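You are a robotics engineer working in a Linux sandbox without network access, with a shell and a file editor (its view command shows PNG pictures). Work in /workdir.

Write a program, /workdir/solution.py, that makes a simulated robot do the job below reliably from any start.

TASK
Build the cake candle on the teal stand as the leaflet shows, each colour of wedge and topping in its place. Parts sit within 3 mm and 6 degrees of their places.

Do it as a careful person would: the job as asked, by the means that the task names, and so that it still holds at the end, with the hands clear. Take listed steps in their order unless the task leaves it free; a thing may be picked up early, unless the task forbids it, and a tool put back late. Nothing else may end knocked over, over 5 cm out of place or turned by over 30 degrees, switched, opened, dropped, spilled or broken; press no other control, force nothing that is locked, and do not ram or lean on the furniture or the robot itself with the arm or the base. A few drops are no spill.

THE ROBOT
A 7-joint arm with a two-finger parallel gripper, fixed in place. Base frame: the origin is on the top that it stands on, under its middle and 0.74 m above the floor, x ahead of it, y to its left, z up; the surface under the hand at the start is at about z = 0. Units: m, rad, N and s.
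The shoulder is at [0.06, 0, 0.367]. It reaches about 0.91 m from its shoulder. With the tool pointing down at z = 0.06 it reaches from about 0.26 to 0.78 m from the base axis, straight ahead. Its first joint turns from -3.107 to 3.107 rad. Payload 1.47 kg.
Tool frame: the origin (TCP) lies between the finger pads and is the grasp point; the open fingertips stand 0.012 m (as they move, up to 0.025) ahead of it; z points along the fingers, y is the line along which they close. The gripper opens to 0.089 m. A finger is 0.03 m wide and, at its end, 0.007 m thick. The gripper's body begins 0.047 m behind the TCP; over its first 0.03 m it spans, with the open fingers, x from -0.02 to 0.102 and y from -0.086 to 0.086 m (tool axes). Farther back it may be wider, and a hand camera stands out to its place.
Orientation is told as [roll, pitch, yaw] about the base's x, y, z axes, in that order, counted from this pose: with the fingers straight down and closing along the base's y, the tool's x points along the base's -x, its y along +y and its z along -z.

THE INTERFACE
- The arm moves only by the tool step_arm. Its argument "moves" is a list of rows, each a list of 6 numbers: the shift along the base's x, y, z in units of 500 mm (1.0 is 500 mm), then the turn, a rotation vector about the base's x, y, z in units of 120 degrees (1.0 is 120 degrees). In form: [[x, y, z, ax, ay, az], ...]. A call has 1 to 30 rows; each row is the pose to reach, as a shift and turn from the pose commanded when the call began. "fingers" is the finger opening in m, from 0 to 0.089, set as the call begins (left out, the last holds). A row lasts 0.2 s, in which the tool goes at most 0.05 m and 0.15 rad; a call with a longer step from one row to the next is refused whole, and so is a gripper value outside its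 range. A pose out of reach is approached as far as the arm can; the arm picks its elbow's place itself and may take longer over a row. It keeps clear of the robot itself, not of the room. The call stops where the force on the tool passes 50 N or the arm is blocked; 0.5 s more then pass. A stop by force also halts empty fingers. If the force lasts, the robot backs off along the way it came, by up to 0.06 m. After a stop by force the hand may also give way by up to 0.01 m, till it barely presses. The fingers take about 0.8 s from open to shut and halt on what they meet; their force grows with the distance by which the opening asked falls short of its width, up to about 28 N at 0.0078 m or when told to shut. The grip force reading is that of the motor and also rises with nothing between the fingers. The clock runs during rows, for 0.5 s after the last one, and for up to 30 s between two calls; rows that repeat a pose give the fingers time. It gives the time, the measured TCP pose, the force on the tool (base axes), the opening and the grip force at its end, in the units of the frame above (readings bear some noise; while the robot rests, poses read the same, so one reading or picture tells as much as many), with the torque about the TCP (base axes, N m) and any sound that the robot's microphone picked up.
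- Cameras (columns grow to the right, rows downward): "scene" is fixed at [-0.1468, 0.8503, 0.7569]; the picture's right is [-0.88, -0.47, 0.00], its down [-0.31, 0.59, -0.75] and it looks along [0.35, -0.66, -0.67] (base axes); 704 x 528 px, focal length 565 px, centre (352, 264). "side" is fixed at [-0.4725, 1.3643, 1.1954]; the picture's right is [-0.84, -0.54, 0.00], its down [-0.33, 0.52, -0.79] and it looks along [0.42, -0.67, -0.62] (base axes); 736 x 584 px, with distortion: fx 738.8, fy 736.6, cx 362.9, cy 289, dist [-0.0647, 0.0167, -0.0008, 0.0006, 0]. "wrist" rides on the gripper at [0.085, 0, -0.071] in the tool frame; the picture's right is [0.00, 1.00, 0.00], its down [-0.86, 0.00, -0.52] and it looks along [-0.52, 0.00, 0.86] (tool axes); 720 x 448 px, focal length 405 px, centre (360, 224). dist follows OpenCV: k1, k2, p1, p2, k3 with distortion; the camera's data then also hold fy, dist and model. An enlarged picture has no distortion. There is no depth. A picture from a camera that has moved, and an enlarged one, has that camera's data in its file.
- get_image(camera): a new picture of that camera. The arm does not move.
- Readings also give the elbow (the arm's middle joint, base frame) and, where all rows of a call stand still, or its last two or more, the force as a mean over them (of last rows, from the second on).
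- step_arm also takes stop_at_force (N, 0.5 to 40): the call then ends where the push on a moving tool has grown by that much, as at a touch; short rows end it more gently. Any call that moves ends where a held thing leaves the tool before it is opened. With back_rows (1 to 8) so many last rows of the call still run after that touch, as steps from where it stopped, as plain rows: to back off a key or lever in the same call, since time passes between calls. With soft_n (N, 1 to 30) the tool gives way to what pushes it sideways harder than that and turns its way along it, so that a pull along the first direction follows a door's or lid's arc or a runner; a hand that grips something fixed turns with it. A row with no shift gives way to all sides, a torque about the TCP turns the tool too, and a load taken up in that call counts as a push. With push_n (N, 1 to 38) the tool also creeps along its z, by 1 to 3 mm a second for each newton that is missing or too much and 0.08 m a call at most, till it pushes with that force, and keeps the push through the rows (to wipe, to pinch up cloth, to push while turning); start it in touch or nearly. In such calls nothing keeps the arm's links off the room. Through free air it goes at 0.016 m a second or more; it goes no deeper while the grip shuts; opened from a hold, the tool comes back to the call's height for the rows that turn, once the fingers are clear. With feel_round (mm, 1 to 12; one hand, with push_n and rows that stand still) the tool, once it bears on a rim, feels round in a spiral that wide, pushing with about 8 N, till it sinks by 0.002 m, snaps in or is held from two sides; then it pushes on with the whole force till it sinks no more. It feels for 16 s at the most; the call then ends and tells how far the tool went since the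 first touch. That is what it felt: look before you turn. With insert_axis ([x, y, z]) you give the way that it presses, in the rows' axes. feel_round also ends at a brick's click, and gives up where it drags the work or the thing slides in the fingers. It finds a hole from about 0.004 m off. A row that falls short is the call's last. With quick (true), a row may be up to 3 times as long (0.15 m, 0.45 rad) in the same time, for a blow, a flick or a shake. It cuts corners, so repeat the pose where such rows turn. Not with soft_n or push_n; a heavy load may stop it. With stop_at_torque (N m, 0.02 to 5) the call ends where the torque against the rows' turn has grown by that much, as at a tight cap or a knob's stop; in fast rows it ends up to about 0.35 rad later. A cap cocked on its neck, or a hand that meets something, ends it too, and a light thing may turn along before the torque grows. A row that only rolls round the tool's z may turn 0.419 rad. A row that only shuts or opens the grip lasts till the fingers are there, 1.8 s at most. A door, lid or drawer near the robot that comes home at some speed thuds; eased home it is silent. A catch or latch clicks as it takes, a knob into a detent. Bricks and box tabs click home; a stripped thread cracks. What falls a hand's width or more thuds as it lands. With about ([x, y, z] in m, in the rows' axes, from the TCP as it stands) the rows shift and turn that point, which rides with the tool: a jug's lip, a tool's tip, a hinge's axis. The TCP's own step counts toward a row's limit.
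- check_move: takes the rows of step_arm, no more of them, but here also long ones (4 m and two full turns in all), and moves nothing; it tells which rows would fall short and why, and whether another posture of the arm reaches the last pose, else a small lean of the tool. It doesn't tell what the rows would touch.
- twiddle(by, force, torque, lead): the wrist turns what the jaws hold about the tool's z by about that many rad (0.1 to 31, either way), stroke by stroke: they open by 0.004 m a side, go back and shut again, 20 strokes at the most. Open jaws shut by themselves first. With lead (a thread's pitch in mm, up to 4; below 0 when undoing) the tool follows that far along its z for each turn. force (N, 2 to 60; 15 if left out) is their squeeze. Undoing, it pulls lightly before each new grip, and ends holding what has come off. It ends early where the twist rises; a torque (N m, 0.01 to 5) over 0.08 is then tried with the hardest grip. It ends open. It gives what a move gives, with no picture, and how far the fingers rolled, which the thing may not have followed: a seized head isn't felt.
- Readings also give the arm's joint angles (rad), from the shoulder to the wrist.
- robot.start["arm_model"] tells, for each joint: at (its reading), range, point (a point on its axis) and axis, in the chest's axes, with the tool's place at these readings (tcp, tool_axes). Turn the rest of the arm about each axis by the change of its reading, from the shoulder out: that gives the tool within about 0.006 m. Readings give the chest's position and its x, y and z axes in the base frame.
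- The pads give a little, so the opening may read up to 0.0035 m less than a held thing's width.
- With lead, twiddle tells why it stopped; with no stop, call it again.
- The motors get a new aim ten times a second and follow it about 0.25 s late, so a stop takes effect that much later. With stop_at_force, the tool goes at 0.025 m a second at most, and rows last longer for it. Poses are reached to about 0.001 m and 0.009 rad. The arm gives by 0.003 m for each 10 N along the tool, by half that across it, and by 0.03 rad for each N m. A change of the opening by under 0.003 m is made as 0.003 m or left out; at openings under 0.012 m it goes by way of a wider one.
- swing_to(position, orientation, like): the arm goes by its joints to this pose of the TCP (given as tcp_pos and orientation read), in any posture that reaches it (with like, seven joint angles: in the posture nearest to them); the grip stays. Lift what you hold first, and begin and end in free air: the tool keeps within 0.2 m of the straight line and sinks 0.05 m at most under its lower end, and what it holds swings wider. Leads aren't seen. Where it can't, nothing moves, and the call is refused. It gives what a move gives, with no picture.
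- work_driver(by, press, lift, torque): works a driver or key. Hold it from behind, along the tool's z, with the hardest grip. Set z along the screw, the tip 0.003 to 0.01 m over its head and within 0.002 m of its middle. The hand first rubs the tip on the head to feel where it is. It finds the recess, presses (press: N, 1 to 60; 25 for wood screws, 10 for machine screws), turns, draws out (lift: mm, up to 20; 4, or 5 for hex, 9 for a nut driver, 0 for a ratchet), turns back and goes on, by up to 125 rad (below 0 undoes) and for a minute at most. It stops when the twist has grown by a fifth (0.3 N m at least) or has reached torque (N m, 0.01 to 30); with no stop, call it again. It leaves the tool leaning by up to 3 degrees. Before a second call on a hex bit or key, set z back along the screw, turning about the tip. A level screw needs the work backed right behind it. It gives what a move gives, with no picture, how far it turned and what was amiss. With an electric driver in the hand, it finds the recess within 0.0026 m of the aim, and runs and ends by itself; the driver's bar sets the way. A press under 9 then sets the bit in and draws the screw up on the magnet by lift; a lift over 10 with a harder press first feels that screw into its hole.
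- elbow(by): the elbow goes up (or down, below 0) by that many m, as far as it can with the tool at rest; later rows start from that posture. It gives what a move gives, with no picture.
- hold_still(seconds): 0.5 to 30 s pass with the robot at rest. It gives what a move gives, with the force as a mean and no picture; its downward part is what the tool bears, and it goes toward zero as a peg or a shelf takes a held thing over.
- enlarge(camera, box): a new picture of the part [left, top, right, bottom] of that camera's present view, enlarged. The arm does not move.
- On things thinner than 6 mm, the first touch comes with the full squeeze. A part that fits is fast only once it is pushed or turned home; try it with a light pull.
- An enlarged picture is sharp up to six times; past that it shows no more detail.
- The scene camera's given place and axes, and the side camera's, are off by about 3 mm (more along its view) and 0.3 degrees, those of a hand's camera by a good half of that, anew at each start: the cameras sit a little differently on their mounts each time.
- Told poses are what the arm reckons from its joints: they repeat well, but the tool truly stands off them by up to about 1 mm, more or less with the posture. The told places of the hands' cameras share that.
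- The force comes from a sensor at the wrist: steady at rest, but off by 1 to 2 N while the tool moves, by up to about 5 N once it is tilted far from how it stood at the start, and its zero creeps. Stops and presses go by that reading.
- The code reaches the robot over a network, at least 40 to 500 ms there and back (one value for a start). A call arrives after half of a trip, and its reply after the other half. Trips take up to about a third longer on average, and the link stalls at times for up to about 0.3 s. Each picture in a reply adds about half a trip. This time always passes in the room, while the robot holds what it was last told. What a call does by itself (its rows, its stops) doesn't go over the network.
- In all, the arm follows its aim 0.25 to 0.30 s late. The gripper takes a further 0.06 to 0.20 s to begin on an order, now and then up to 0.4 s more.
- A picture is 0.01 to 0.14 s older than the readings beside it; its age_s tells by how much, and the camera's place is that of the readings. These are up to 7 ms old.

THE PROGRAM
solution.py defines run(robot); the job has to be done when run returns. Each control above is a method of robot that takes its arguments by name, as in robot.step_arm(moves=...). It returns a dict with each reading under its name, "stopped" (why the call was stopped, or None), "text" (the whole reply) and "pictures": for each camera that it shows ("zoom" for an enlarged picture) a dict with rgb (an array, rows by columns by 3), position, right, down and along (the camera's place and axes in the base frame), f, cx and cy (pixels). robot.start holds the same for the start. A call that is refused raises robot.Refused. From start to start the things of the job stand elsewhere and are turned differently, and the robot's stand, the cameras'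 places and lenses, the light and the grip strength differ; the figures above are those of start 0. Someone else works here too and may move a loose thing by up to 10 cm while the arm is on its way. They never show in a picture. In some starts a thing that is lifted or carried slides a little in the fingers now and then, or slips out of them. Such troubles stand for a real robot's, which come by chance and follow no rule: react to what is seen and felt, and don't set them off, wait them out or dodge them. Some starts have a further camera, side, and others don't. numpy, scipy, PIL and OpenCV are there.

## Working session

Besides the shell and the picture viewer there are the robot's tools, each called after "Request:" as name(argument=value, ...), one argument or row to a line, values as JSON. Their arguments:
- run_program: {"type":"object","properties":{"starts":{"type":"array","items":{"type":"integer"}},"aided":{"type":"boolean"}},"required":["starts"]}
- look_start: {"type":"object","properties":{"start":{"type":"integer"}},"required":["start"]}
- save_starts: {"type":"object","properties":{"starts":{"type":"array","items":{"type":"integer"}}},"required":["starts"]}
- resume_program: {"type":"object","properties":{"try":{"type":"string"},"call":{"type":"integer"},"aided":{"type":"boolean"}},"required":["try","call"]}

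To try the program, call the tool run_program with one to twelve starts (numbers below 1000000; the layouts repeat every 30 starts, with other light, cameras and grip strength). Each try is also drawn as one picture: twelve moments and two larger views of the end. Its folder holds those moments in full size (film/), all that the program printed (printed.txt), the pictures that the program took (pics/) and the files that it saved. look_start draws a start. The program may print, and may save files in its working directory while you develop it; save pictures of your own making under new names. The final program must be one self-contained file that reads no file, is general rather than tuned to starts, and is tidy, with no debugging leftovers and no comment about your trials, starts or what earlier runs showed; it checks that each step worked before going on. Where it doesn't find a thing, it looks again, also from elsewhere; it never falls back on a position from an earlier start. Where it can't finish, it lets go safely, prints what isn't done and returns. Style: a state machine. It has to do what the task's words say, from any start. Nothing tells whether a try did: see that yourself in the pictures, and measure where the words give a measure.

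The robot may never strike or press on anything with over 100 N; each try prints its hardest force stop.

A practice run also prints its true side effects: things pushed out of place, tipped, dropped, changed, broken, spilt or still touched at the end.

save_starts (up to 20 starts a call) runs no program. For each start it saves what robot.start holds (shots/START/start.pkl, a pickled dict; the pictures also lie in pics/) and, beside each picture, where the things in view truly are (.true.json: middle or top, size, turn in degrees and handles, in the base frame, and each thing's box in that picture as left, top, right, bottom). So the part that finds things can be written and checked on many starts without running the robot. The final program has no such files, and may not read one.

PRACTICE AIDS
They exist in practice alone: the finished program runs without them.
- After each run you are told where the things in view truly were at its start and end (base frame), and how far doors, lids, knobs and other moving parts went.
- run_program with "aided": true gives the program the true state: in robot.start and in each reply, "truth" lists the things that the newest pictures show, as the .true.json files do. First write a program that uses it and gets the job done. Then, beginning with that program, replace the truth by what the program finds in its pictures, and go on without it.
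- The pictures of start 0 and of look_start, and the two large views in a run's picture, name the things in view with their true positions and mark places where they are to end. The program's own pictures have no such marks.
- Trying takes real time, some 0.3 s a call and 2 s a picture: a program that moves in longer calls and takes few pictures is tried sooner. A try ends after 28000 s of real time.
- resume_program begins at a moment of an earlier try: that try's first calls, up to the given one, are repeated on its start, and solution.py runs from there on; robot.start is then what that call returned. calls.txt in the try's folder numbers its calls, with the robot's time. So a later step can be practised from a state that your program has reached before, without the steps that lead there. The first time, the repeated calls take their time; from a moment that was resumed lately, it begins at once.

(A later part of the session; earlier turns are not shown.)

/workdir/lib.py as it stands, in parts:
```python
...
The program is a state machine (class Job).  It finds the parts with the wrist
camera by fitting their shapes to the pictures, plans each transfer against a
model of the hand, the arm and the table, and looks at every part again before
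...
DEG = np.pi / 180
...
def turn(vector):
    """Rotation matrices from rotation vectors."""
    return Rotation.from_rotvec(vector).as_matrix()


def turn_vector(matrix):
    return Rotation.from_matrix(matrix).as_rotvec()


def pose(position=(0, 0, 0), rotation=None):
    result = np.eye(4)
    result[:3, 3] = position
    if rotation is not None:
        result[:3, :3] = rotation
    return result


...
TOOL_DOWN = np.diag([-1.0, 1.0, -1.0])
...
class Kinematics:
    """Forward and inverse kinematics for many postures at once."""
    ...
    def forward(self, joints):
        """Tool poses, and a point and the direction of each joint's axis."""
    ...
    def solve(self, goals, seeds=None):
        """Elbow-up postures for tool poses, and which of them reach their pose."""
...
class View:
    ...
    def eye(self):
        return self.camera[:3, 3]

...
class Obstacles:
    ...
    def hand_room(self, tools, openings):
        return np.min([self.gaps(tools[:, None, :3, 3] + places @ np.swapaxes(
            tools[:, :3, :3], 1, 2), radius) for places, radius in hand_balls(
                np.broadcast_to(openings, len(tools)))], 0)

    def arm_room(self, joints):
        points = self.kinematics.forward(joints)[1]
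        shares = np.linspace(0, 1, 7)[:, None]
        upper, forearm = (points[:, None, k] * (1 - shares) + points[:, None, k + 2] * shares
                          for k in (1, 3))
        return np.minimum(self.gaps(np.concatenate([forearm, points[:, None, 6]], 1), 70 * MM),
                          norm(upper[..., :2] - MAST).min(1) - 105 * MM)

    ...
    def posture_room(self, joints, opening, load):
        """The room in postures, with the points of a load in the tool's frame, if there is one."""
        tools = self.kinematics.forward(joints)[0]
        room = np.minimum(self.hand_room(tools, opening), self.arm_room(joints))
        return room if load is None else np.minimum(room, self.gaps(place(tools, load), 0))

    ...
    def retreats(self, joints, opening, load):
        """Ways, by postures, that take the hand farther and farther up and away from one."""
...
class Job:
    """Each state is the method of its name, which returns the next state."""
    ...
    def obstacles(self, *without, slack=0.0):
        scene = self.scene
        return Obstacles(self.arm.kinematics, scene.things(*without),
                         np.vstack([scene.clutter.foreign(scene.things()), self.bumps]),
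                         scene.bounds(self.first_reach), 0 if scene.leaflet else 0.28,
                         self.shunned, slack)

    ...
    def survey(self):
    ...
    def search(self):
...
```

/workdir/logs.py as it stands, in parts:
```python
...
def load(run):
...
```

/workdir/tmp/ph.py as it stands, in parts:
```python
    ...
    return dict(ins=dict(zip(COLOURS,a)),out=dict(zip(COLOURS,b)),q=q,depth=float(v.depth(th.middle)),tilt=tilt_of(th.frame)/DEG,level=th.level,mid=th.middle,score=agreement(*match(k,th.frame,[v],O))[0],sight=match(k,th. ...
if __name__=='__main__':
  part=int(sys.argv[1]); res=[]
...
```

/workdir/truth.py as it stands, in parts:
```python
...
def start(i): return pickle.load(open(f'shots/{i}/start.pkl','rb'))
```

Request:
run_program(
  starts=[420,421,422,423,424,425,426,427,428,429],
)

```text
start 420: the program ran to its end; ended at 834 s after 445 calls; force stops 0; side effects: none; picture: runs/027_start420/film.png
truly, at the start (base frame, m): pink wax cake wedge middle [0.205, 0.555, 0.024], turned -121.0 degrees; wax strawberry middle [0.353, -0.01, 0.018], turned 162.0 degrees; brown wax cake wedge middle [0.356, 0.331, 0.024], turned -162.0 degrees; wax cream swirl middle [0.327, 0.406, 0.017], turned -137.0 degrees; yellow wax cake wedge middle [0.241, 0.337, 0.024], turned 123.0 degrees; wax blueberry middle [0.401, 0.255, 0.013], turned 154.0 degrees; pink wax cake wedge middle [0.558, -0.169, 0.024], turned -116.0 degrees; wax strawberry middle [0.435, 0.364, 0.018], turned 62.0 degrees; brown wax cake wedge middle [0.118, 0.262, 0.024], turned 116.0 degrees; wax cream swirl middle [0.236, -0.132, 0.017], turned -75.0 degrees; yellow wax cake wedge middle [0.33, -0.187, 0.024], turned -56.0 degrees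; wax blueberry middle [0.267, 0.048, 0.013], turned -40.0 degrees; cream centre candle middle [0.34, 0.501, 0.045], turned 116.0 degrees; purple wax flower middle [0.187, -0.038, 0.007], turned -158.0 degrees; teal cake stand middle [0.27, 0.18, 0.018], turned -90.0 degrees; green dinner candle middle [0.33, 0.596, 0.067], turned -90.0 degrees
truly, at the end (base frame, m): pink wax cake wedge middle [0.223, 0.179, 0.054], turned 179.0 degrees; wax strawberry middle [0.218, 0.179, 0.079], turned 86.0 degrees; brown wax cake wedge middle [0.247, 0.14, 0.054], turned -120.0 degrees; wax cream swirl middle [0.244, 0.135, 0.078], turned 62.0 degrees; yellow wax cake wedge middle [0.247, 0.221, 0.054], turned 120.0 degrees; wax blueberry middle [0.296, 0.134, 0.074], turned 168.0 degrees; pink wax cake wedge middle [0.316, 0.181, 0.054], turned 0.0 degrees; wax strawberry middle [0.322, 0.18, 0.079], turned -163.0 degrees; brown wax cake wedge middle [0.293, 0.219, 0.054], turned 61.0 degrees; wax cream swirl middle [0.295, 0.224, 0.078], turned 32.0 degrees; yellow wax cake wedge middle [0.294, 0.139, 0.054], turned -60.0 degrees; wax blueberry middle [0.244, 0.226, 0.074], turned 94.0 degrees; cream centre candle middle [0.271, 0.18, 0.075], turned 160.0 degrees; purple wax flower middle [0.271, 0.18, 0.105], turned -89.0 degrees; teal cake stand middle [0.27, 0.18, 0.018], turned -90.0 degrees; leaflet middle [0.574, 0.18, 0.133], turned -90.0 degrees
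The cake is built.

start 421: the program ran to its end; ended at 764 s after 383 calls; force stops 0; side effects: none; picture: runs/027_start421/film.png
truly, at the start (base frame, m): pink wax cake wedge middle [0.302, 0.598, 0.024], turned -178.0 degrees; wax strawberry middle [0.446, 0.445, 0.018], turned -89.0 degrees; brown wax cake wedge middle [0.336, 0.173, 0.024], turned -170.0 degrees; wax cream swirl middle [0.055, 0.289, 0.017], turned 147.0 degrees; yellow wax cake wedge middle [0.406, 0.569, 0.024], turned -47.0 degrees; wax blueberry middle [0.465, 0.203, 0.013], turned -155.0 degrees; pink wax cake wedge middle [0.191, 0.108, 0.024], turned -172.0 degrees; wax strawberry middle [0.355, 0.271, 0.012], turned -89.0 degrees; brown wax cake wedge middle [0.078, 0.535, 0.024], turned 151.0 degrees; wax cream swirl middle [0.466, 0.153, 0.011], turned -70.0 degrees; yellow wax cake wedge middle [0.104, 0.371, 0.024], turned -51.0 degrees; wax blueberry middle [0.464, 0.071, 0.013], turned 147.0 degrees; cream centre candle middle [0.196, 0.799, 0.045], turned -2.0 degrees; purple wax flower middle [0.242, 0.267, 0.007], turned 20.0 degrees; topping rack middle [0.41, 0.23, 0.009], turned -90.0 degrees; teal cake stand middle [0.27, 0.43, 0.018], turned -90.0 degrees
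truly, at the end (base frame, m): pink wax cake wedge middle [0.316, 0.43, 0.054], turned 0.0 degrees; wax strawberry middle [0.322, 0.43, 0.079], turned -42.0 degrees; brown wax cake wedge middle [0.294, 0.47, 0.054], turned 60.0 degrees; wax cream swirl middle [0.297, 0.475, 0.078], turned 178.0 degrees; yellow wax cake wedge middle [0.248, 0.47, 0.054], turned 120.0 degrees; wax blueberry middle [0.244, 0.475, 0.074], turned 129.0 degrees; pink wax cake wedge middle [0.225, 0.43, 0.054], turned 180.0 degrees; wax strawberry middle [0.219, 0.43, 0.079], turned 30.0 degrees; brown wax cake wedge middle [0.248, 0.39, 0.054], turned -120.0 degrees; wax cream swirl middle [0.244, 0.385, 0.078], turned -117.0 degrees; yellow wax cake wedge middle [0.293, 0.39, 0.054], turned -60.0 degrees; wax blueberry middle [0.297, 0.386, 0.074], turned -77.0 degrees; cream centre candle middle [0.27, 0.43, 0.075], turned -47.0 degrees; purple wax flower middle [0.27, 0.431, 0.105], turned 151.0 degrees; teal cake stand middle [0.27, 0.43, 0.018], turned -90.0 degrees; topping rack middle [0.41, 0.23, 0.009], turned -90.0 degrees
The cake is built.

start 422: the program ran to its end; ended at 803 s after 359 calls; force stops 0; side effects: none; picture: runs/027_start422/film.png
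truly, at the start (base frame, m): pink wax cake wedge middle [0.182, 0.626, 0.024], turned 19.0 degrees; wax strawberry middle [0.509, 0.217, 0.018], turned -3.0 degrees; brown wax cake wedge middle [0.133, 0.282, 0.024], turned -17.0 degrees; wax cream swirl middle [0.433, 0.626, 0.017], turned -73.0 degrees; yellow wax cake wedge middle [0.207, 0.762, 0.024], turned 54.0 degrees; wax blueberry middle [0.412, 0.476, 0.013], turned -140.0 degrees; pink wax cake wedge middle [0.33, 0.264, 0.024], turned 161.0 degrees; wax strawberry middle [0.372, 0.045, 0.018], turned 159.0 degrees; brown wax cake wedge middle [0.281, 0.66, 0.024], turned -11.0 degrees; wax cream swirl middle [0.215, 0.156, 0.017], turned 58.0 degrees; yellow wax cake wedge middle [0.139, 0.454, 0.024], turned 176.0 degrees; wax blueberry middle [0.235, 0.353, 0.013], turned 140.0 degrees; cream centre candle middle [0.353, 0.627, 0.045], turned 8.0 degrees; purple wax flower middle [0.539, 0.161, 0.007], turned -64.0 degrees; teal cake stand middle [0.27, 0.48, 0.018], turned -90.0 degrees; topping rack middle [0.41, 0.28, 0.009], turned -90.0 degrees
truly, at the end (base frame, m): pink wax cake wedge middle [0.317, 0.48, 0.054], turned 0.0 degrees; wax strawberry middle [0.218, 0.48, 0.079], turned -18.0 degrees; brown wax cake wedge middle [0.248, 0.439, 0.054], turned -120.0 degrees; wax cream swirl middle [0.244, 0.434, 0.078], turned -19.0 degrees; yellow wax cake wedge middle [0.294, 0.44, 0.054], turned -60.0 degrees; wax blueberry middle [0.297, 0.435, 0.074], turned 113.0 degrees; pink wax cake wedge middle [0.224, 0.48, 0.054], turned 180.0 degrees; wax strawberry middle [0.323, 0.48, 0.079], turned 56.0 degrees; brown wax cake wedge middle [0.293, 0.52, 0.054], turned 61.0 degrees; wax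 cream swirl middle [0.297, 0.525, 0.078], turned 87.0 degrees; yellow wax cake wedge middle [0.247, 0.52, 0.054], turned 120.0 degrees; wax blueberry middle [0.244, 0.525, 0.074], turned 65.0 degrees; cream centre candle middle [0.27, 0.48, 0.075], turned 112.0 degrees; purple wax flower middle [0.27, 0.48, 0.105], turned -30.0 degrees; teal cake stand middle [0.27, 0.48, 0.018], turned -90.0 degrees; topping rack middle [0.41, 0.28, 0.009], turned -90.0 degrees
The cake is built.

start 423: the program ran to its end; ended at 710 s after 370 calls; force stops 0; side effects: none; picture: runs/027_start423/film.png
truly, at the start (base frame, m): pink wax cake wedge middle [0.468, 0.368, 0.024], turned -88.0 degrees; wax strawberry middle [0.503, 0.071, 0.012], turned -13.0 degrees; brown wax cake wedge middle [0.328, 0.31, 0.024], turned 20.0 degrees; wax cream swirl middle [0.639, 0.157, 0.017], turned -118.0 degrees; yellow wax cake wedge middle [0.628, 0.478, 0.024], turned 99.0 degrees; wax blueberry middle [0.407, -0.25, 0.013], turned 26.0 degrees; pink wax cake wedge middle [0.29, 0.173, 0.024], turned -101.0 degrees; wax strawberry middle [0.391, -0.043, 0.018], turned -48.0 degrees; brown wax cake wedge middle [0.634, 0.281, 0.024], turned -110.0 degrees; wax cream swirl middle [0.232, -0.1, 0.017], turned -170.0 degrees; yellow wax cake wedge middle [0.371, 0.039, 0.024], turned -122.0 degrees; wax blueberry middle [0.406, -0.179, 0.013], turned 133.0 degrees; cream centre candle middle [0.821, 0.282, 0.045], turned -116.0 degrees; purple wax flower middle [0.347, -0.079, 0.007], turned -39.0 degrees
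truly, at the end (base frame, m): pink wax cake wedge middle [0.463, 0.217, 0.054], turned 135.0 degrees; wax strawberry middle [0.459, 0.221, 0.079], turned -108.0 degrees; brown wax cake wedge middle [0.451, 0.173, 0.054], turned -165.0 degrees; wax cream swirl middle [0.445, 0.171, 0.078], turned -163.0 degrees; yellow wax cake wedge middle [0.483, 0.139, 0.054], turned -105.0 degrees; wax blueberry middle [0.508, 0.234, 0.074], turned 41.0 degrees; pink wax cake wedge middle [0.527, 0.151, 0.054], turned -45.0 degrees; wax strawberry middle [0.532, 0.147, 0.079], turned 148.0 degrees; brown wax cake wedge middle [0.54, 0.197, 0.054], turned 15.0 degrees; wax cream swirl middle [0.546, 0.198, 0.078], turned -173.0 degrees; yellow wax cake wedge middle [0.506, 0.229, 0.054], turned 75.0 degrees; wax blueberry middle [0.482, 0.134, 0.074], turned -33.0 degrees; cream centre candle middle [0.494, 0.184, 0.075], turned -175.0 degrees; purple wax flower middle [0.495, 0.184, 0.105], turned 47.0 degrees; teal cake stand middle [0.495, 0.184, 0.018], turned -135.0 degrees; topping rack middle [0.452, -0.056, 0.009], turned -135.0 degrees
The cake is built.

start 424: the program ran to its end; ended at 675 s after 347 calls; force stops 0; side effects: none; picture: runs/027_start424/film.png
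truly, at the start (base frame, m): pink wax cake wedge middle [0.586, 0.005, 0.024], turned 151.0 degrees; wax strawberry middle [0.313, -0.298, 0.018], turned 28.0 degrees; brown wax cake wedge middle [0.404, 0.268, 0.024], turned 34.0 degrees; wax cream swirl middle [0.28, -0.026, 0.017], turned -96.0 degrees; yellow wax cake wedge middle [0.747, 0.146, 0.024], turned 10.0 degrees; wax blueberry middle [0.3, 0.083, 0.013], turned 147.0 degrees; pink wax cake wedge middle [0.227, 0.106, 0.024], turned -144.0 degrees; wax strawberry middle [0.67, 0.118, 0.018], turned -115.0 degrees; brown wax cake wedge middle [0.663, 0.236, 0.024], turned 123.0 degrees; wax cream swirl middle [0.28, -0.109, 0.017], turned -139.0 degrees; yellow wax cake wedge middle [0.393, -0.063, 0.024], turned -14.0 degrees; wax blueberry middle [0.341, 0.012, 0.013], turned 85.0 degrees; cream centre candle middle [0.343, 0.165, 0.045], turned 110.0 degrees; purple wax flower middle [0.355, -0.371, 0.007], turned -130.0 degrees; teal cake stand middle [0.46, 0.078, 0.018], turned -135.0 degrees; green dinner candle middle [0.796, 0.33, 0.067], turned -135.0 degrees
truly, at the end (base frame, m): pink wax cake wedge middle [0.493, 0.046, 0.054], turned -45.0 degrees; wax strawberry middle [0.497, 0.042, 0.079], turned -79.0 degrees; brown wax cake wedge middle [0.504, 0.09, 0.054], turned 15.0 degrees; wax cream swirl middle [0.51, 0.091, 0.078], turned 141.0 degrees; yellow wax cake wedge middle [0.471, 0.123, 0.054], turned 75.0 degrees; wax blueberry middle [0.472, 0.128, 0.074], turned -34.0 degrees; pink wax cake wedge middle [0.426, 0.11, 0.054], turned 135.0 degrees; wax strawberry middle [0.422, 0.114, 0.079], turned -54.0 degrees; brown wax cake wedge middle [0.415, 0.066, 0.054], turned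 -165.0 degrees; wax cream swirl middle [0.41, 0.064, 0.078], turned 38.0 degrees; yellow wax cake wedge middle [0.448, 0.033, 0.054], turned -105.0 degrees; wax blueberry middle [0.447, 0.027, 0.074], turned -109.0 degrees; cream centre candle middle [0.459, 0.077, 0.075], turned 35.0 degrees; purple wax flower middle [0.459, 0.078, 0.105], turned 105.0 degrees; teal cake stand middle [0.46, 0.078, 0.018], turned -135.0 degrees; leaflet middle [0.66, -0.152, 0.133], turned -138.0 degrees
The yellow wedge slipped out of the fingers.
The cake is built.

start 425: the program ran to its end; ended at 1215 s after 503 calls; force stops 0; side effects: none; picture: runs/027_start425/film.png
truly, at the start (base frame, m): pink wax cake wedge middle [0.454, 0.355, 0.024], turned 50.0 degrees; wax strawberry middle [0.322, -0.267, 0.012], turned 59.0 degrees; brown wax cake wedge middle [0.186, 0.072, 0.024], turned -63.0 degrees; wax cream swirl middle [0.48, -0.107, 0.011], turned -72.0 degrees; yellow wax cake wedge middle [0.745, 0.17, 0.024], turned 43.0 degrees; wax blueberry middle [0.218, -0.209, 0.013], turned 124.0 degrees; pink wax cake wedge middle [0.192, -0.143, 0.024], turned 58.0 degrees; wax strawberry middle [0.393, -0.267, 0.018], turned 114.0 degrees; brown wax cake wedge middle [0.574, 0.188, 0.024], turned -121.0 degrees; wax cream swirl middle [0.299, -0.119, 0.017], turned 131.0 degrees; yellow wax cake wedge middle [0.34, -0.064, 0.024], turned -128.0 degrees; wax blueberry middle [0.521, 0.01, 0.013], turned -99.0 degrees; cream centre candle middle [0.594, 0.32, 0.045], turned -173.0 degrees; purple wax flower middle [0.606, 0.073, 0.007], turned 33.0 degrees; teal cake stand middle [0.424, 0.113, 0.018], turned -135.0 degrees; green dinner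 candle middle [0.761, 0.365, 0.067], turned -135.0 degrees
truly, at the end (base frame, m): pink wax cake wedge middle [0.392, 0.145, 0.054], turned 135.0 degrees; wax strawberry middle [0.388, 0.15, 0.079], turned 66.0 degrees; brown wax cake wedge middle [0.379, 0.101, 0.054], turned -165.0 degrees; wax cream swirl middle [0.374, 0.099, 0.078], turned 154.0 degrees; yellow wax cake wedge middle [0.412, 0.068, 0.054], turned -105.0 degrees; wax blueberry middle [0.411, 0.062, 0.074], turned -132.0 degrees; pink wax cake wedge middle [0.457, 0.081, 0.054], turned -45.0 degrees; wax strawberry middle [0.461, 0.076, 0.079], turned 24.0 degrees; brown wax cake wedge middle [0.469, 0.127, 0.054], turned 15.0 degrees; wax cream swirl middle [0.475, 0.128, 0.078], turned 160.0 degrees; yellow wax cake wedge middle [0.436, 0.158, 0.054], turned 75.0 degrees; wax blueberry middle [0.437, 0.163, 0.074], turned -115.0 degrees; cream centre candle middle [0.425, 0.113, 0.075], turned -113.0 degrees; purple wax flower middle [0.425, 0.112, 0.105], turned -17.0 degrees; teal cake stand middle [0.424, 0.113, 0.018], turned -135.0 degrees; topping rack middle [0.382, -0.127, 0.009], turned -135.0 degrees
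The blueberry slipped out of the fingers.
The cake is built.

start 426: the program ran to its end; ended at 735 s after 354 calls; force stops 0; side effects: none; picture: runs/027_start426/film.png
truly, at the start (base frame, m): pink wax cake wedge middle [0.102, 0.776, 0.024], turned -30.0 degrees; wax strawberry middle [0.428, 0.192, 0.018], turned 166.0 degrees; brown wax cake wedge middle [0.152, 0.273, 0.024], turned 58.0 degrees; wax cream swirl middle [0.475, 0.178, 0.017], turned -111.0 degrees; yellow wax cake wedge middle [0.274, 0.592, 0.024], turned -86.0 degrees; wax blueberry middle [0.367, 0.051, 0.013], turned -148.0 degrees; pink wax cake wedge middle [0.084, 0.401, 0.024], turned 121.0 degrees; wax strawberry middle [0.235, 0.256, 0.018], turned -18.0 degrees; brown wax cake wedge middle [0.25, 0.689, 0.024], turned -34.0 degrees; wax cream swirl middle [0.405, 0.095, 0.017], turned 71.0 degrees; yellow wax cake wedge middle [0.342, 0.492, 0.024], turned 1.0 degrees; wax blueberry middle [0.271, 0.267, 0.009], turned -93.0 degrees; cream centre candle middle [0.154, 0.592, 0.045], turned -143.0 degrees; purple wax flower middle [0.296, 0.156, 0.007], turned 87.0 degrees; topping rack middle [0.353, 0.265, 0.009], turned -90.0 degrees; leaflet middle [0.525, 0.444, 0.133], turned -91.0 degrees
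truly, at the end (base frame, m): pink wax cake wedge middle [0.266, 0.43, 0.054], turned -1.0 degrees; wax strawberry middle [0.169, 0.43, 0.079], turned 48.0 degrees; brown wax cake wedge middle [0.197, 0.39, 0.054], turned -121.0 degrees; wax cream swirl middle [0.246, 0.476, 0.078], turned 87.0 degrees; yellow wax cake wedge middle [0.244, 0.389, 0.054], turned -60.0 degrees; wax blueberry middle [0.194, 0.475, 0.074], turned -102.0 degrees; pink wax cake wedge middle [0.175, 0.43, 0.054], turned 180.0 degrees; wax strawberry middle [0.272, 0.43, 0.079], turned 11.0 degrees; brown wax cake wedge middle [0.243, 0.47, 0.054], turned 60.0 degrees; wax cream swirl middle [0.195, 0.384, 0.078], turned 40.0 degrees; yellow wax cake wedge middle [0.197, 0.47, 0.054], turned 120.0 degrees; wax blueberry middle [0.247, 0.383, 0.074], turned 30.0 degrees; cream centre candle middle [0.22, 0.429, 0.075], turned 66.0 degrees; purple wax flower middle [0.219, 0.43, 0.105], turned 90.0 degrees; teal cake stand middle [0.22, 0.43, 0.018], turned -90.0 degrees; topping rack middle [0.353, 0.265, 0.009], turned -90.0 degrees
The cake is built.

start 427: the program ran to its end; ended at 812 s after 438 calls; force stops 0; side effects: none; picture: runs/027_start427/film.png
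truly, at the start (base frame, m): pink wax cake wedge middle [0.688, 0.416, 0.024], turned -145.0 degrees; wax strawberry middle [0.221, -0.176, 0.018], turned 85.0 degrees; brown wax cake wedge middle [0.366, -0.017, 0.024], turned -62.0 degrees; wax cream swirl middle [0.62, 0.073, 0.017], turned 180.0 degrees; yellow wax cake wedge middle [0.311, 0.199, 0.024], turned -157.0 degrees; wax blueberry middle [0.246, -0.267, 0.013], turned 17.0 degrees; pink wax cake wedge middle [0.223, -0.032, 0.024], turned 65.0 degrees; wax strawberry middle [0.465, -0.098, 0.018], turned 48.0 degrees; brown wax cake wedge middle [0.331, 0.381, 0.024], turned 152.0 degrees; wax cream swirl middle [0.39, -0.203, 0.011], turned -122.0 degrees; yellow wax cake wedge middle [0.265, 0.057, 0.024], turned -117.0 degrees; wax blueberry middle [0.532, 0.246, 0.013], turned 98.0 degrees; cream centre candle middle [0.598, 0.234, 0.045], turned -58.0 degrees; purple wax flower middle [0.565, 0.019, 0.007], turned 44.0 degrees; teal cake stand middle [0.424, 0.113, 0.018], turned -135.0 degrees; green dinner candle middle [0.761, 0.365, 0.067], turned -135.0 degrees
truly, at the end (base frame, m): pink wax cake wedge middle [0.457, 0.081, 0.054], turned -45.0 degrees; wax strawberry middle [0.388, 0.15, 0.079], turned -35.0 degrees; brown wax cake wedge middle [0.38, 0.102, 0.054], turned -165.0 degrees; wax cream swirl middle [0.475, 0.128, 0.078], turned -76.0 degrees; yellow wax cake wedge middle [0.436, 0.158, 0.054], turned 75.0 degrees; wax blueberry middle [0.411, 0.063, 0.074], turned 90.0 degrees; pink wax cake wedge middle [0.392, 0.146, 0.054], turned 135.0 degrees; wax strawberry middle [0.461, 0.077, 0.079], turned 48.0 degrees; brown wax cake wedge middle [0.469, 0.126, 0.054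], turned 15.0 degrees; wax cream swirl middle [0.374, 0.101, 0.078], turned 158.0 degrees; yellow wax cake wedge middle [0.412, 0.069, 0.054], turned -105.0 degrees; wax blueberry middle [0.438, 0.163, 0.074], turned 97.0 degrees; cream centre candle middle [0.425, 0.114, 0.075], turned -13.0 degrees; purple wax flower middle [0.425, 0.114, 0.105], turned -15.0 degrees; teal cake stand middle [0.424, 0.113, 0.018], turned -135.0 degrees; topping rack middle [0.382, -0.127, 0.009], turned -135.0 degrees
The cake is built.

start 428: the program ran to its end; ended at 2 s after 2 calls; force stops 0; side effects: none; picture: runs/027_start428/film.png
truly, at the start (base frame, m): pink wax cake wedge middle [0.732, 0.128, 0.024], turned -90.0 degrees; wax strawberry middle [0.528, -0.068, 0.018], turned -118.0 degrees; brown wax cake wedge middle [0.258, 0.077, 0.024], turned -85.0 degrees; wax cream swirl middle [0.576, -0.001, 0.017], turned 27.0 degrees; yellow wax cake wedge middle [0.486, 0.108, 0.024], turned 26.0 degrees; wax blueberry middle [0.198, -0.039, 0.013], turned -163.0 degrees; pink wax cake wedge middle [0.158, -0.292, 0.024], turned 56.0 degrees; wax strawberry middle [0.316, -0.174, 0.018], turned -114.0 degrees; brown wax cake wedge middle [0.318, 0.209, 0.024], turned 103.0 degrees; wax cream swirl middle [0.331, -0.373, 0.017], turned 143.0 degrees; yellow wax cake wedge middle [0.183, -0.207, 0.024], turned -129.0 degrees; wax blueberry middle [0.274, -0.052, 0.013], turned 23.0 degrees; cream centre candle middle [0.564, 0.159, 0.045], turned -156.0 degrees; purple wax flower middle [0.232, -0.13, 0.007], turned -36.0 degrees; teal cake stand middle [0.389, 0.007, 0.018], turned -135.0 degrees; leaflet middle [0.639, -0.17, 0.133],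 turned -132.0 degrees
truly, at the end (base frame, m): pink wax cake wedge middle [0.732, 0.128, 0.024], turned -90.0 degrees; wax strawberry middle [0.528, -0.068, 0.018], turned -118.0 degrees; brown wax cake wedge middle [0.258, 0.077, 0.024], turned -85.0 degrees; wax cream swirl middle [0.576, -0.001, 0.017], turned 27.0 degrees; yellow wax cake wedge middle [0.486, 0.108, 0.024], turned 26.0 degrees; wax blueberry middle [0.198, -0.039, 0.013], turned -163.0 degrees; pink wax cake wedge middle [0.158, -0.292, 0.024], turned 56.0 degrees; wax strawberry middle [0.316, -0.174, 0.018], turned -114.0 degrees; brown wax cake wedge middle [0.318, 0.209, 0.024], turned 103.0 degrees; wax cream swirl middle [0.331, -0.373, 0.017], turned 143.0 degrees; yellow wax cake wedge middle [0.183, -0.207, 0.024], turned -129.0 degrees; wax blueberry middle [0.274, -0.052, 0.013], turned 23.0 degrees; cream centre candle middle [0.564, 0.159, 0.045], turned -156.0 degrees; purple wax flower middle [0.232, -0.13, 0.007], turned -36.0 degrees; leaflet middle [0.639, -0.17, 0.133], turned -132.0 degrees; teal cake stand middle [0.389, 0.007, 0.018], turned -135.0 degrees
The stand and the leaflet were not found.
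Not done: a pink wedge of step 2 is not in its place.
Not done: a strawberry of step 5 is not in its place.
Not done: a brown wedge of step 2 is not in its place.
Not done: a cream swirl of step 5 is not in its place.
Not done: a yellow wedge of step 2 is not in its place.
Not done: a blueberry of step 5 is not in its place.
Not done: a pink wedge of step 3 is not in its place.
Not done: a strawberry of step 5 is not in its place.
Not done: a brown wedge of step 3 is not in its place.
Not done: a cream swirl of step 5 is not in its place.
Not done: a yellow wedge of step 3 is not in its place.
Not done: a blueberry of step 5 is not in its place.
Not done: a candle of step 4 is not in its place.
Not done: a flower of step 6 is not in its place.

start 429: the program ran to its end; ended at 3 s after 2 calls; force stops 0; side effects: none; picture: runs/027_start429/film.png
truly, at the start (base frame, m): pink wax cake wedge middle [0.635, 0.083, 0.024], turned 46.0 degrees; wax strawberry middle [0.192, 0.008, 0.018], turned -35.0 degrees; brown wax cake wedge middle [0.308, 0.016, 0.024], turned 93.0 degrees; wax cream swirl middle [0.381, -0.11, 0.017], turned 120.0 degrees; yellow wax cake wedge middle [0.502, 0.269, 0.024], turned 158.0 degrees; wax blueberry middle [0.216, -0.217, 0.013], turned -156.0 degrees; pink wax cake wedge middle [0.449, -0.33, 0.024], turned 53.0 degrees; wax strawberry middle [0.263, -0.339, 0.018], turned -12.0 degrees; brown wax cake wedge middle [0.683, 0.188, 0.024], turned -101.0 degrees; wax cream swirl middle [0.405, -0.04, 0.017], turned 148.0 degrees; yellow wax cake wedge middle [0.381, 0.208, 0.024], turned -21.0 degrees; wax blueberry middle [0.338, -0.125, 0.013], turned -141.0 degrees; cream centre candle middle [0.609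, 0.345, 0.045], turned 78.0 degrees; purple wax flower middle [0.276, 0.13, 0.007], turned 105.0 degrees; leaflet middle [0.685, -0.118, 0.133], turned -135.0 degrees; topping rack middle [0.417, -0.163, 0.009], turned -135.0 degrees
truly, at the end (base frame, m): pink wax cake wedge middle [0.635, 0.083, 0.024], turned 46.0 degrees; wax strawberry middle [0.192, 0.008, 0.018], turned -35.0 degrees; brown wax cake wedge middle [0.308, 0.016, 0.024], turned 93.0 degrees; wax cream swirl middle [0.381, -0.11, 0.017], turned 120.0 degrees; yellow wax cake wedge middle [0.502, 0.269, 0.024], turned 158.0 degrees; wax blueberry middle [0.216, -0.217, 0.013], turned -156.0 degrees; pink wax cake wedge middle [0.449, -0.33, 0.024], turned 53.0 degrees; wax strawberry middle [0.263, -0.339, 0.018], turned -12.0 degrees; brown wax cake wedge middle [0.683, 0.188, 0.024], turned -101.0 degrees; wax cream swirl middle [0.405, -0.04, 0.017], turned 148.0 degrees; yellow wax cake wedge middle [0.381, 0.208, 0.024], turned -21.0 degrees; wax blueberry middle [0.338, -0.125, 0.013], turned -141.0 degrees; cream centre candle middle [0.609, 0.345, 0.045], turned 78.0 degrees; purple wax flower middle [0.276, 0.13, 0.007], turned 105.0 degrees; leaflet middle [0.685, -0.118, 0.133], turned -135.0 degrees; topping rack middle [0.417, -0.163, 0.009], turned -135.0 degrees
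The stand and the leaflet were not found.
Not done: a pink wedge of step 2 is not in its place.
Not done: a strawberry of step 5 is not in its place.
Not done: a brown wedge of step 2 is not in its place.
Not done: a cream swirl of step 5 is not in its place.
Not done: a yellow wedge of step 2 is not in its place.
Not done: a blueberry of step 5 is not in its place.
Not done: a pink wedge of step 3 is not in its place.
Not done: a strawberry of step 5 is not in its place.
Not done: a brown wedge of step 3 is not in its place.
Not done: a cream swirl of step 5 is not in its place.
Not done: a yellow wedge of step 3 is not in its place.
Not done: a blueberry of step 5 is not in its place.
Not done: a candle of step 4 is not in its place.
Not done: a flower of step 6 is not in its place.
```

```bash
cd /workdir && for s in 428 429; do cat runs/027_start$s/calls.txt | cut -c1-300; ls runs/027_start$s runs/027_start$s/pics; done
```

```text
1 1.3 s step_arm
2 1.6 s get_image
runs/027_start428:
calls.txt
film
film.png
pics
printed.txt
solution.py

runs/027_start428/pics:
000_scene.json
000_scene.png
000_side.json
000_side.png
000_wrist.json
000_wrist.png
002_wrist.json
002_wrist.png
1 2.0 s step_arm
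2 2.4 s get_image
runs/027_start429:
calls.txt
film
film.png
pics
printed.txt
solution.py

runs/027_start429/pics:
000_scene.json
000_scene.png
000_side.json
000_side.png
000_wrist.json
000_wrist.png
002_wrist.json
002_wrist.png
```

Request:
save_starts(
  starts=[428,429],
)

```text
shots/428: start.pkl, pics/000_scene.true.json, pics/000_wrist.true.json, pics/000_side.true.json
shots/429: start.pkl, pics/000_scene.true.json, pics/000_wrist.true.json, pics/000_side.true.json
```

```bash
cd /workdir && python3 - <<'E'
import cv2,numpy as np,pickle
rows=[]
for s in (428,429):
    rows.append(np.hstack([cv2.resize(cv2.imread(f'runs/027_start{s}/pics/{n}.png'),(500,340)) for n in ('000_scene','000_wrist','002_wrist')]))
    d=pickle.load(open(f'shots/{s}/start.pkl','rb')); print(s,d['tcp_pos'],d['orientation'],d['joint angles'])
cv2.imwrite('tmp/o.png',np.vstack(rows))
E
```

```text
428 [0.4614, -0.0382, 0.3228] [0.0, 0.0, 0.0] [1.45, 1.042, -1.967, 2.199, 0.923, 1.545, 2.293]
429 [0.5137, -0.1462, 0.2736] [0.0, 0.0, 0.002] [1.021, 0.826, -1.614, 2.04, 0.869, 1.29, 2.208]
```

View /workdir/tmp/o.png

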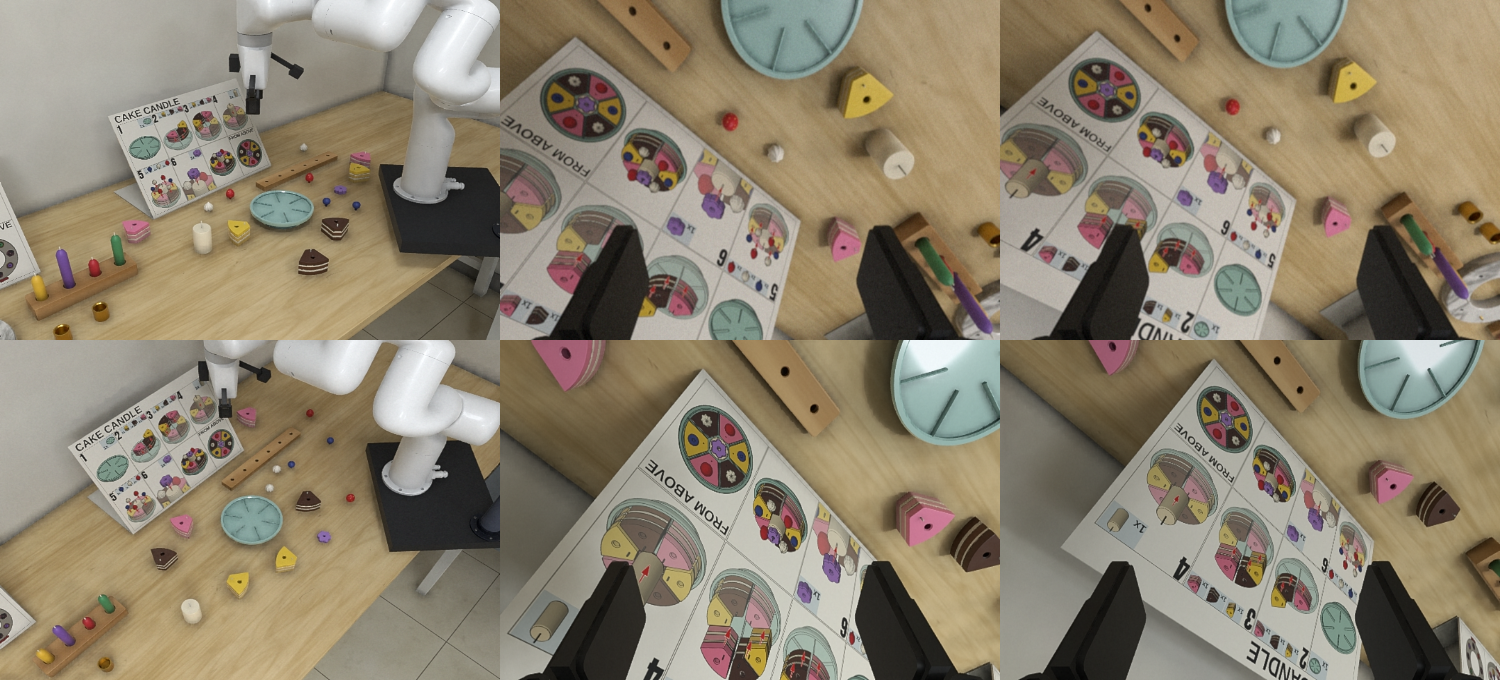

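```bash
cd /workdir && python3 - <<'E'
import pickle,glob,numpy as np,re
R={}
for f in glob.glob('shots/*/start.pkl'):
    d=pickle.load(open(f,'rb')); R[int(f.split('/')[1])]=(d['tcp_pos'],d['joint angles'])
for f in sorted(glob.glob('runs/02[456]*/log.pkl')):
    d=pickle.load(open(f,'rb'))[0][2]; R[int(re.search(r'start(\d+)',f)[1])]=(d['tcp_pos'],d['joint angles'])
for s in sorted(R,key=lambda s:(s%30,s)): print(s%30,s,np.round(R[s][0],2).tolist(),np.round(R[s][1],1).tolist())
E
```

```text
0 0 [0.46, -0.08, 0.33] [-1.7, -0.9, 1.2, 2.2, 0.8, 1.5, 2.2]
0 240 [0.17, 0.4, 0.27] [1.2, -0.1, 0.1, 2.3, 0.0, 0.9, -1.9]
1 1 [0.15, 0.4, 0.29] [1.2, -0.2, 0.1, 2.3, 0.0, 1.0, -1.8]
1 241 [-0.0, 0.41, 0.33] [1.6, -0.2, 0.1, 2.2, 0.0, 1.1, -1.4]
1 391 [0.12, 0.42, 0.35] [1.3, -0.2, 0.1, 2.2, 0.0, 1.2, -1.7]
2 2 [0.43, 0.23, 0.34] [0.5, -0.1, 0.0, 2.1, 0.0, 1.1, -2.6]
2 242 [0.35, 0.36, 0.25] [0.8, 0.1, 0.1, 2.2, -0.0, 0.9, -2.2]
3 3 [0.42, 0.33, 0.36] [0.6, 0.0, 0.1, 1.9, -0.0, 1.2, -2.4]
3 243 [0.44, -0.13, 0.34] [-1.9, -0.9, 1.2, 2.2, 0.8, 1.5, 2.1]
4 4 [0.34, 0.32, 0.28] [0.7, -0.1, 0.1, 2.3, 0.0, 0.9, -2.3]
4 244 [0.51, -0.15, 0.25] [0.1, 0.1, -0.4, 2.1, 0.1, 0.9, 2.8]
5 5 [0.42, -0.19, 0.32] [-0.7, -0.2, 0.2, 2.3, 0.0, 1.1, 2.6]
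5 245 [0.45, 0.29, 0.29] [0.4, 0.1, 0.2, 2.0, -0.0, 1.0, -2.5]
5 395 [0.44, 0.3, 0.28] [0.4, 0.1, 0.2, 2.1, -0.0, 1.0, -2.5]
6 6 [0.36, 0.39, 0.34] [0.8, 0.1, 0.1, 1.9, -0.0, 1.1, -2.2]
6 246 [0.21, 0.45, 0.31] [1.1, 0.0, 0.1, 2.0, -0.0, 1.1, -1.9]
7 7 [0.44, -0.13, 0.32] [-1.9, -0.9, 1.2, 2.2, 0.8, 1.4, 2.1]
7 247 [0.39, 0.36, 0.34] [0.7, 0.1, 0.1, 1.9, -0.0, 1.2, -2.3]
8 8 [0.45, -0.15, 0.34] [-1.1, -0.2, 0.6, 2.2, 0.2, 1.1, 2.7]
8 248 [0.48, 0.24, 0.29] [0.2, 0.1, 0.3, 2.1, -0.0, 1.0, -2.6]
8 428 [0.46, -0.04, 0.32] [1.4, 1.0, -2.0, 2.2, 0.9, 1.5, 2.3]
9 9 [0.41, 0.21, 0.33] [0.9, -0.2, -0.4, 2.2, -0.1, 1.1, -2.5]
9 249 [0.43, -0.16, 0.32] [-1.0, -0.2, 0.5, 2.3, 0.1, 1.1, 2.6]
9 429 [0.51, -0.15, 0.27] [1.0, 0.8, -1.6, 2.0, 0.9, 1.3, 2.2]
10 10 [0.3, 0.27, 0.26] [0.7, -0.3, 0.1, 2.5, 0.0, 0.9, -2.3]
10 250 [0.46, 0.04, 0.26] [1.5, -0.6, -1.3, 2.3, -0.7, 1.1, -2.5]
10 400 [0.52, 0.12, 0.25] [-1.1, 0.6, 1.5, 2.1, -0.7, 1.1, -2.4]
11 11 [0.45, -0.1, 0.32] [-1.8, -0.9, 1.2, 2.2, 0.9, 1.5, 2.2]
11 251 [0.43, 0.09, 0.35] [1.5, -0.8, -1.0, 2.2, -0.6, 1.4, -2.3]
12 12 [0.21, 0.29, 0.32] [1.0, -0.5, 0.1, 2.5, 0.1, 1.1, -2.1]
12 252 [0.31, 0.43, 0.32] [0.9, 0.1, 0.1, 1.9, -0.0, 1.1, -2.1]
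13 13 [0.04, 0.37, 0.35] [1.5, -0.4, 0.1, 2.3, 0.0, 1.2, -1.6]
13 253 [0.01, 0.42, 0.29] [1.6, -0.1, 0.1, 2.3, 0.0, 1.0, -1.5]
13 403 [0.36, 0.27, 0.26] [0.6, -0.1, 0.1, 2.4, 0.0, 0.9, -2.4]
14 14 [0.26, -0.46, 0.27] [-1.1, 0.2, -0.1, 2.0, 0.0, 1.0, 2.0]
14 254 [0.44, 0.14, 0.31] [1.6, -0.5, -1.2, 2.3, -0.5, 1.2, -2.4]
15 15 [0.08, 0.45, 0.34] [1.4, -0.1, 0.1, 2.1, 0.0, 1.1, -1.6]
16 16 [0.21, 0.48, 0.31] [1.2, 0.1, 0.1, 1.9, -0.0, 1.1, -1.9]
17 17 [0.27, 0.29, 0.34] [0.8, -0.4, 0.1, 2.4, 0.1, 1.2, -2.2]
18 18 [0.29, -0.27, 0.28] [-1.0, -0.3, 0.1, 2.5, 0.0, 1.0, 2.2]
18 258 [0.42, -0.11, 0.35] [-0.8, -0.4, 0.4, 2.3, 0.1, 1.2, 2.7]
18 288 [0.45, 0.09, 0.28] [1.6, -0.5, -1.2, 2.3, -0.6, 1.1, -2.5]
18 318 [0.39, 0.17, 0.33] [1.0, -0.4, -0.5, 2.4, -0.2, 1.1, -2.5]
18 348 [0.48, -0.23, 0.25] [-0.4, 0.1, -0.0, 2.1, 0.0, 0.9, 2.6]
18 378 [0.34, -0.36, 0.3] [-0.9, -0.0, 0.0, 2.2, 0.0, 1.0, 2.2]
18 408 [0.42, 0.21, 0.32] [0.9, -0.2, -0.4, 2.3, -0.1, 1.1, -2.6]
19 19 [0.45, 0.28, 0.27] [0.3, 0.1, 0.3, 2.1, -0.0, 1.0, -2.5]
20 20 [0.45, -0.09, 0.3] [-1.8, -0.9, 1.2, 2.2, 0.9, 1.4, 2.2]
21 21 [0.3, -0.3, 0.27] [-1.0, -0.2, 0.1, 2.4, 0.0, 0.9, 2.2]
22 22 [0.14, 0.38, 0.33] [1.2, -0.3, 0.1, 2.3, 0.0, 1.1, -1.8]
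22 412 [0.48, 0.23, 0.29] [0.2, 0.1, 0.3, 2.1, -0.0, 1.0, -2.6]
23 23 [0.41, -0.21, 0.35] [-0.8, -0.2, 0.2, 2.2, 0.0, 1.2, 2.6]
24 24 [0.33, -0.33, 0.28] [-0.9, -0.1, 0.0, 2.3, 0.0, 1.0, 2.3]
25 25 [0.3, 0.4, 0.27] [0.9, 0.1, 0.1, 2.1, -0.0, 0.9, -2.1]
26 26 [0.36, 0.15, 0.32] [1.1, -0.5, -0.6, 2.5, -0.3, 1.2, -2.4]
26 416 [0.43, 0.31, 0.32] [0.6, 0.1, 0.1, 2.0, -0.0, 1.1, -2.4]
27 27 [0.49, -0.2, 0.26] [-0.3, 0.1, -0.1, 2.1, 0.0, 0.9, 2.7]
28 28 [0.34, 0.34, 0.32] [0.8, -0.1, 0.1, 2.2, 0.0, 1.1, -2.3]
29 29 [0.47, -0.17, 0.27] [-0.5, -0.0, 0.1, 2.2, 0.0, 0.9, 2.7]
29 419 [0.38, 0.36, 0.25] [0.7, 0.1, 0.1, 2.1, -0.0, 0.9, -2.3]
```

```bash
cd /workdir && cat > tmp/st0.py <<'E'
import sys,json; sys.path.insert(0,'/workdir')
import pickle,cv2,numpy as np
import lib
from lib import *
lib.D=lambda *a: print('   D',*map(lib._fmt,a))
def minnorm(K,j,goal):
    j=j.copy()[None]
    for _ in range(40):
        tool,points,axes=K.forward(j)
        e=np.r_[goal[:3,3]-tool[0,:3,3],0.3*turn_vector(goal[:3,:3]@tool[0,:3,:3].T)]
        S=np.concatenate([np.cross(axes[0],tool[0,:3,3]-points[0]),0.3*axes[0]],1)
        st=np.linalg.solve(S@S.T+1e-4*np.eye(7),S@e); j+=st/max(abs(st).max()/0.1,1)
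    return j[0]
class Done(Exception): pass
class Fake:
    class Refused(Exception): pass
    def __init__(s,start,pic): s.start=start; s.pic=pic; s.K=Kinematics(start); s.j=np.array(start['joint angles']); s.swings=[]; s.n=0
    def reply(s):
        t=s.K.forward(s.j[None])[0][0]
        return {'tcp_pos':t[:3,3],'orientation':Rotation.from_matrix(t[:3,:3]@TOOL_DOWN).as_euler('xyz'),'joint angles':s.j,'opening':.089,'stopped':None}
    def step_arm(s,moves,**k):
        t=s.K.forward(s.j[None])[0][0]; m=np.array(moves[-1]); s.j=minnorm(s.K,s.j,pose(t[:3,3]+m[:3]*.5,turn(m[3:]*120*DEG)@t[:3,:3])); return s.reply()
    def swing_to(s,position,orientation,like):
        s.j=minnorm(s.K,np.array(like),pose(position,Rotation.from_euler('xyz',orientation).as_matrix()@TOOL_DOWN)); s.swings.append(s.j); return s.reply()
    def get_image(s,camera):
        s.n+=1
        if s.n>1: raise Done
        return {'pictures':{'wrist':s.pic}}
def picof(path):
    d=json.load(open(path+'.json')); return d,cv2.imread(path+'.png')[...,::-1]
if __name__=='__main__':
  for s in (428,429):
    start=pickle.load(open(f'shots/{s}/start.pkl','rb'))
    pic=dict(start['pictures']['wrist']); pic['rgb']=cv2.imread(f'runs/027_start{s}/pics/002_wrist.png')[...,::-1]; pic['position']=np.array(pic['position'])+[0,0,0.38-start['tcp_pos'][2]]
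    f=Fake(start,pic); j=Job(f)
    try: j.survey()
    except Done: print('ok',np.round(f.swings,1))
    print(s,np.round(f.j,2)); ob=j.obstacles(); J=f.j[None]
    print('room',ob.posture_room(J,.089,None),ob.hand_room(f.K.forward(J)[0],.089),ob.arm_room(J)); print(np.round(f.K.forward(J)[1][0],2))
    print([len(w) for w in ob.retreats(f.j,.089,None)])
E
python3 tmp/st0.py
```

```text
   D no route [True]
   D no route [True]
   D no route [True]
   D no route [True]
   D no route [True]
   D no route [True]
   D no route [True]
   D no route [True]
The stand and the leaflet were not found.
428 [ 1.44  0.99 -2.06  2.08  0.84  1.65  2.32]
room [-0.00844346] [0.015] [-0.00844346]
[[ 0.06  0.    0.37]
 [ 0.06  0.    0.37]
 [ 0.09  0.24  0.53]
 [ 0.14  0.22  0.55]
 [ 0.41  0.02  0.63]
 [ 0.41  0.02  0.63]
 [ 0.46 -0.04  0.53]]
[0]
   D no route [True]
   D no route [True]
   D no route [True]
   D no route [True]
   D no route [True]
   D no route [True]
   D no route [True]
   D no route [True]
The stand and the leaflet were not found.
429 [ 1.05  0.75 -1.78  1.84  0.73  1.51  2.28]
room [0.015] [0.015] [0.015]
[[ 0.06  0.    0.37]
 [ 0.06  0.    0.37]
 [ 0.16  0.17  0.58]
 [ 0.2   0.14  0.59]
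 [ 0.46 -0.09  0.63]
 [ 0.46 -0.09  0.63]
 [ 0.51 -0.15  0.53]]
[0, 1, 1, 1, 1, 2, 2, 2, 2, 2, 2, 2, 2, 2]
```

```bash
cd /workdir && cat > solution.py <<'E'
import numpy as np
def run(robot):
    z=robot.start['tcp_pos'][2]
    r=robot.step_arm(moves=[[0,0,(0.38-z)/0.5*k/5,0,0,0] for k in range(1,6)])
    print(np.round(r['joint angles'],2),r['elbow'],r['tcp_pos'])
    for k in range(2):
        try:
            r=robot.elbow(by=0.3); print(np.round(r['joint angles'],2),r['elbow'],r['tcp_pos'],r['orientation'],r['stopped'],r['clock'],r['text'][:150] if k==0 else '')
        except robot.Refused as e: print('refused',e)
E
```

```text
(no output)
```

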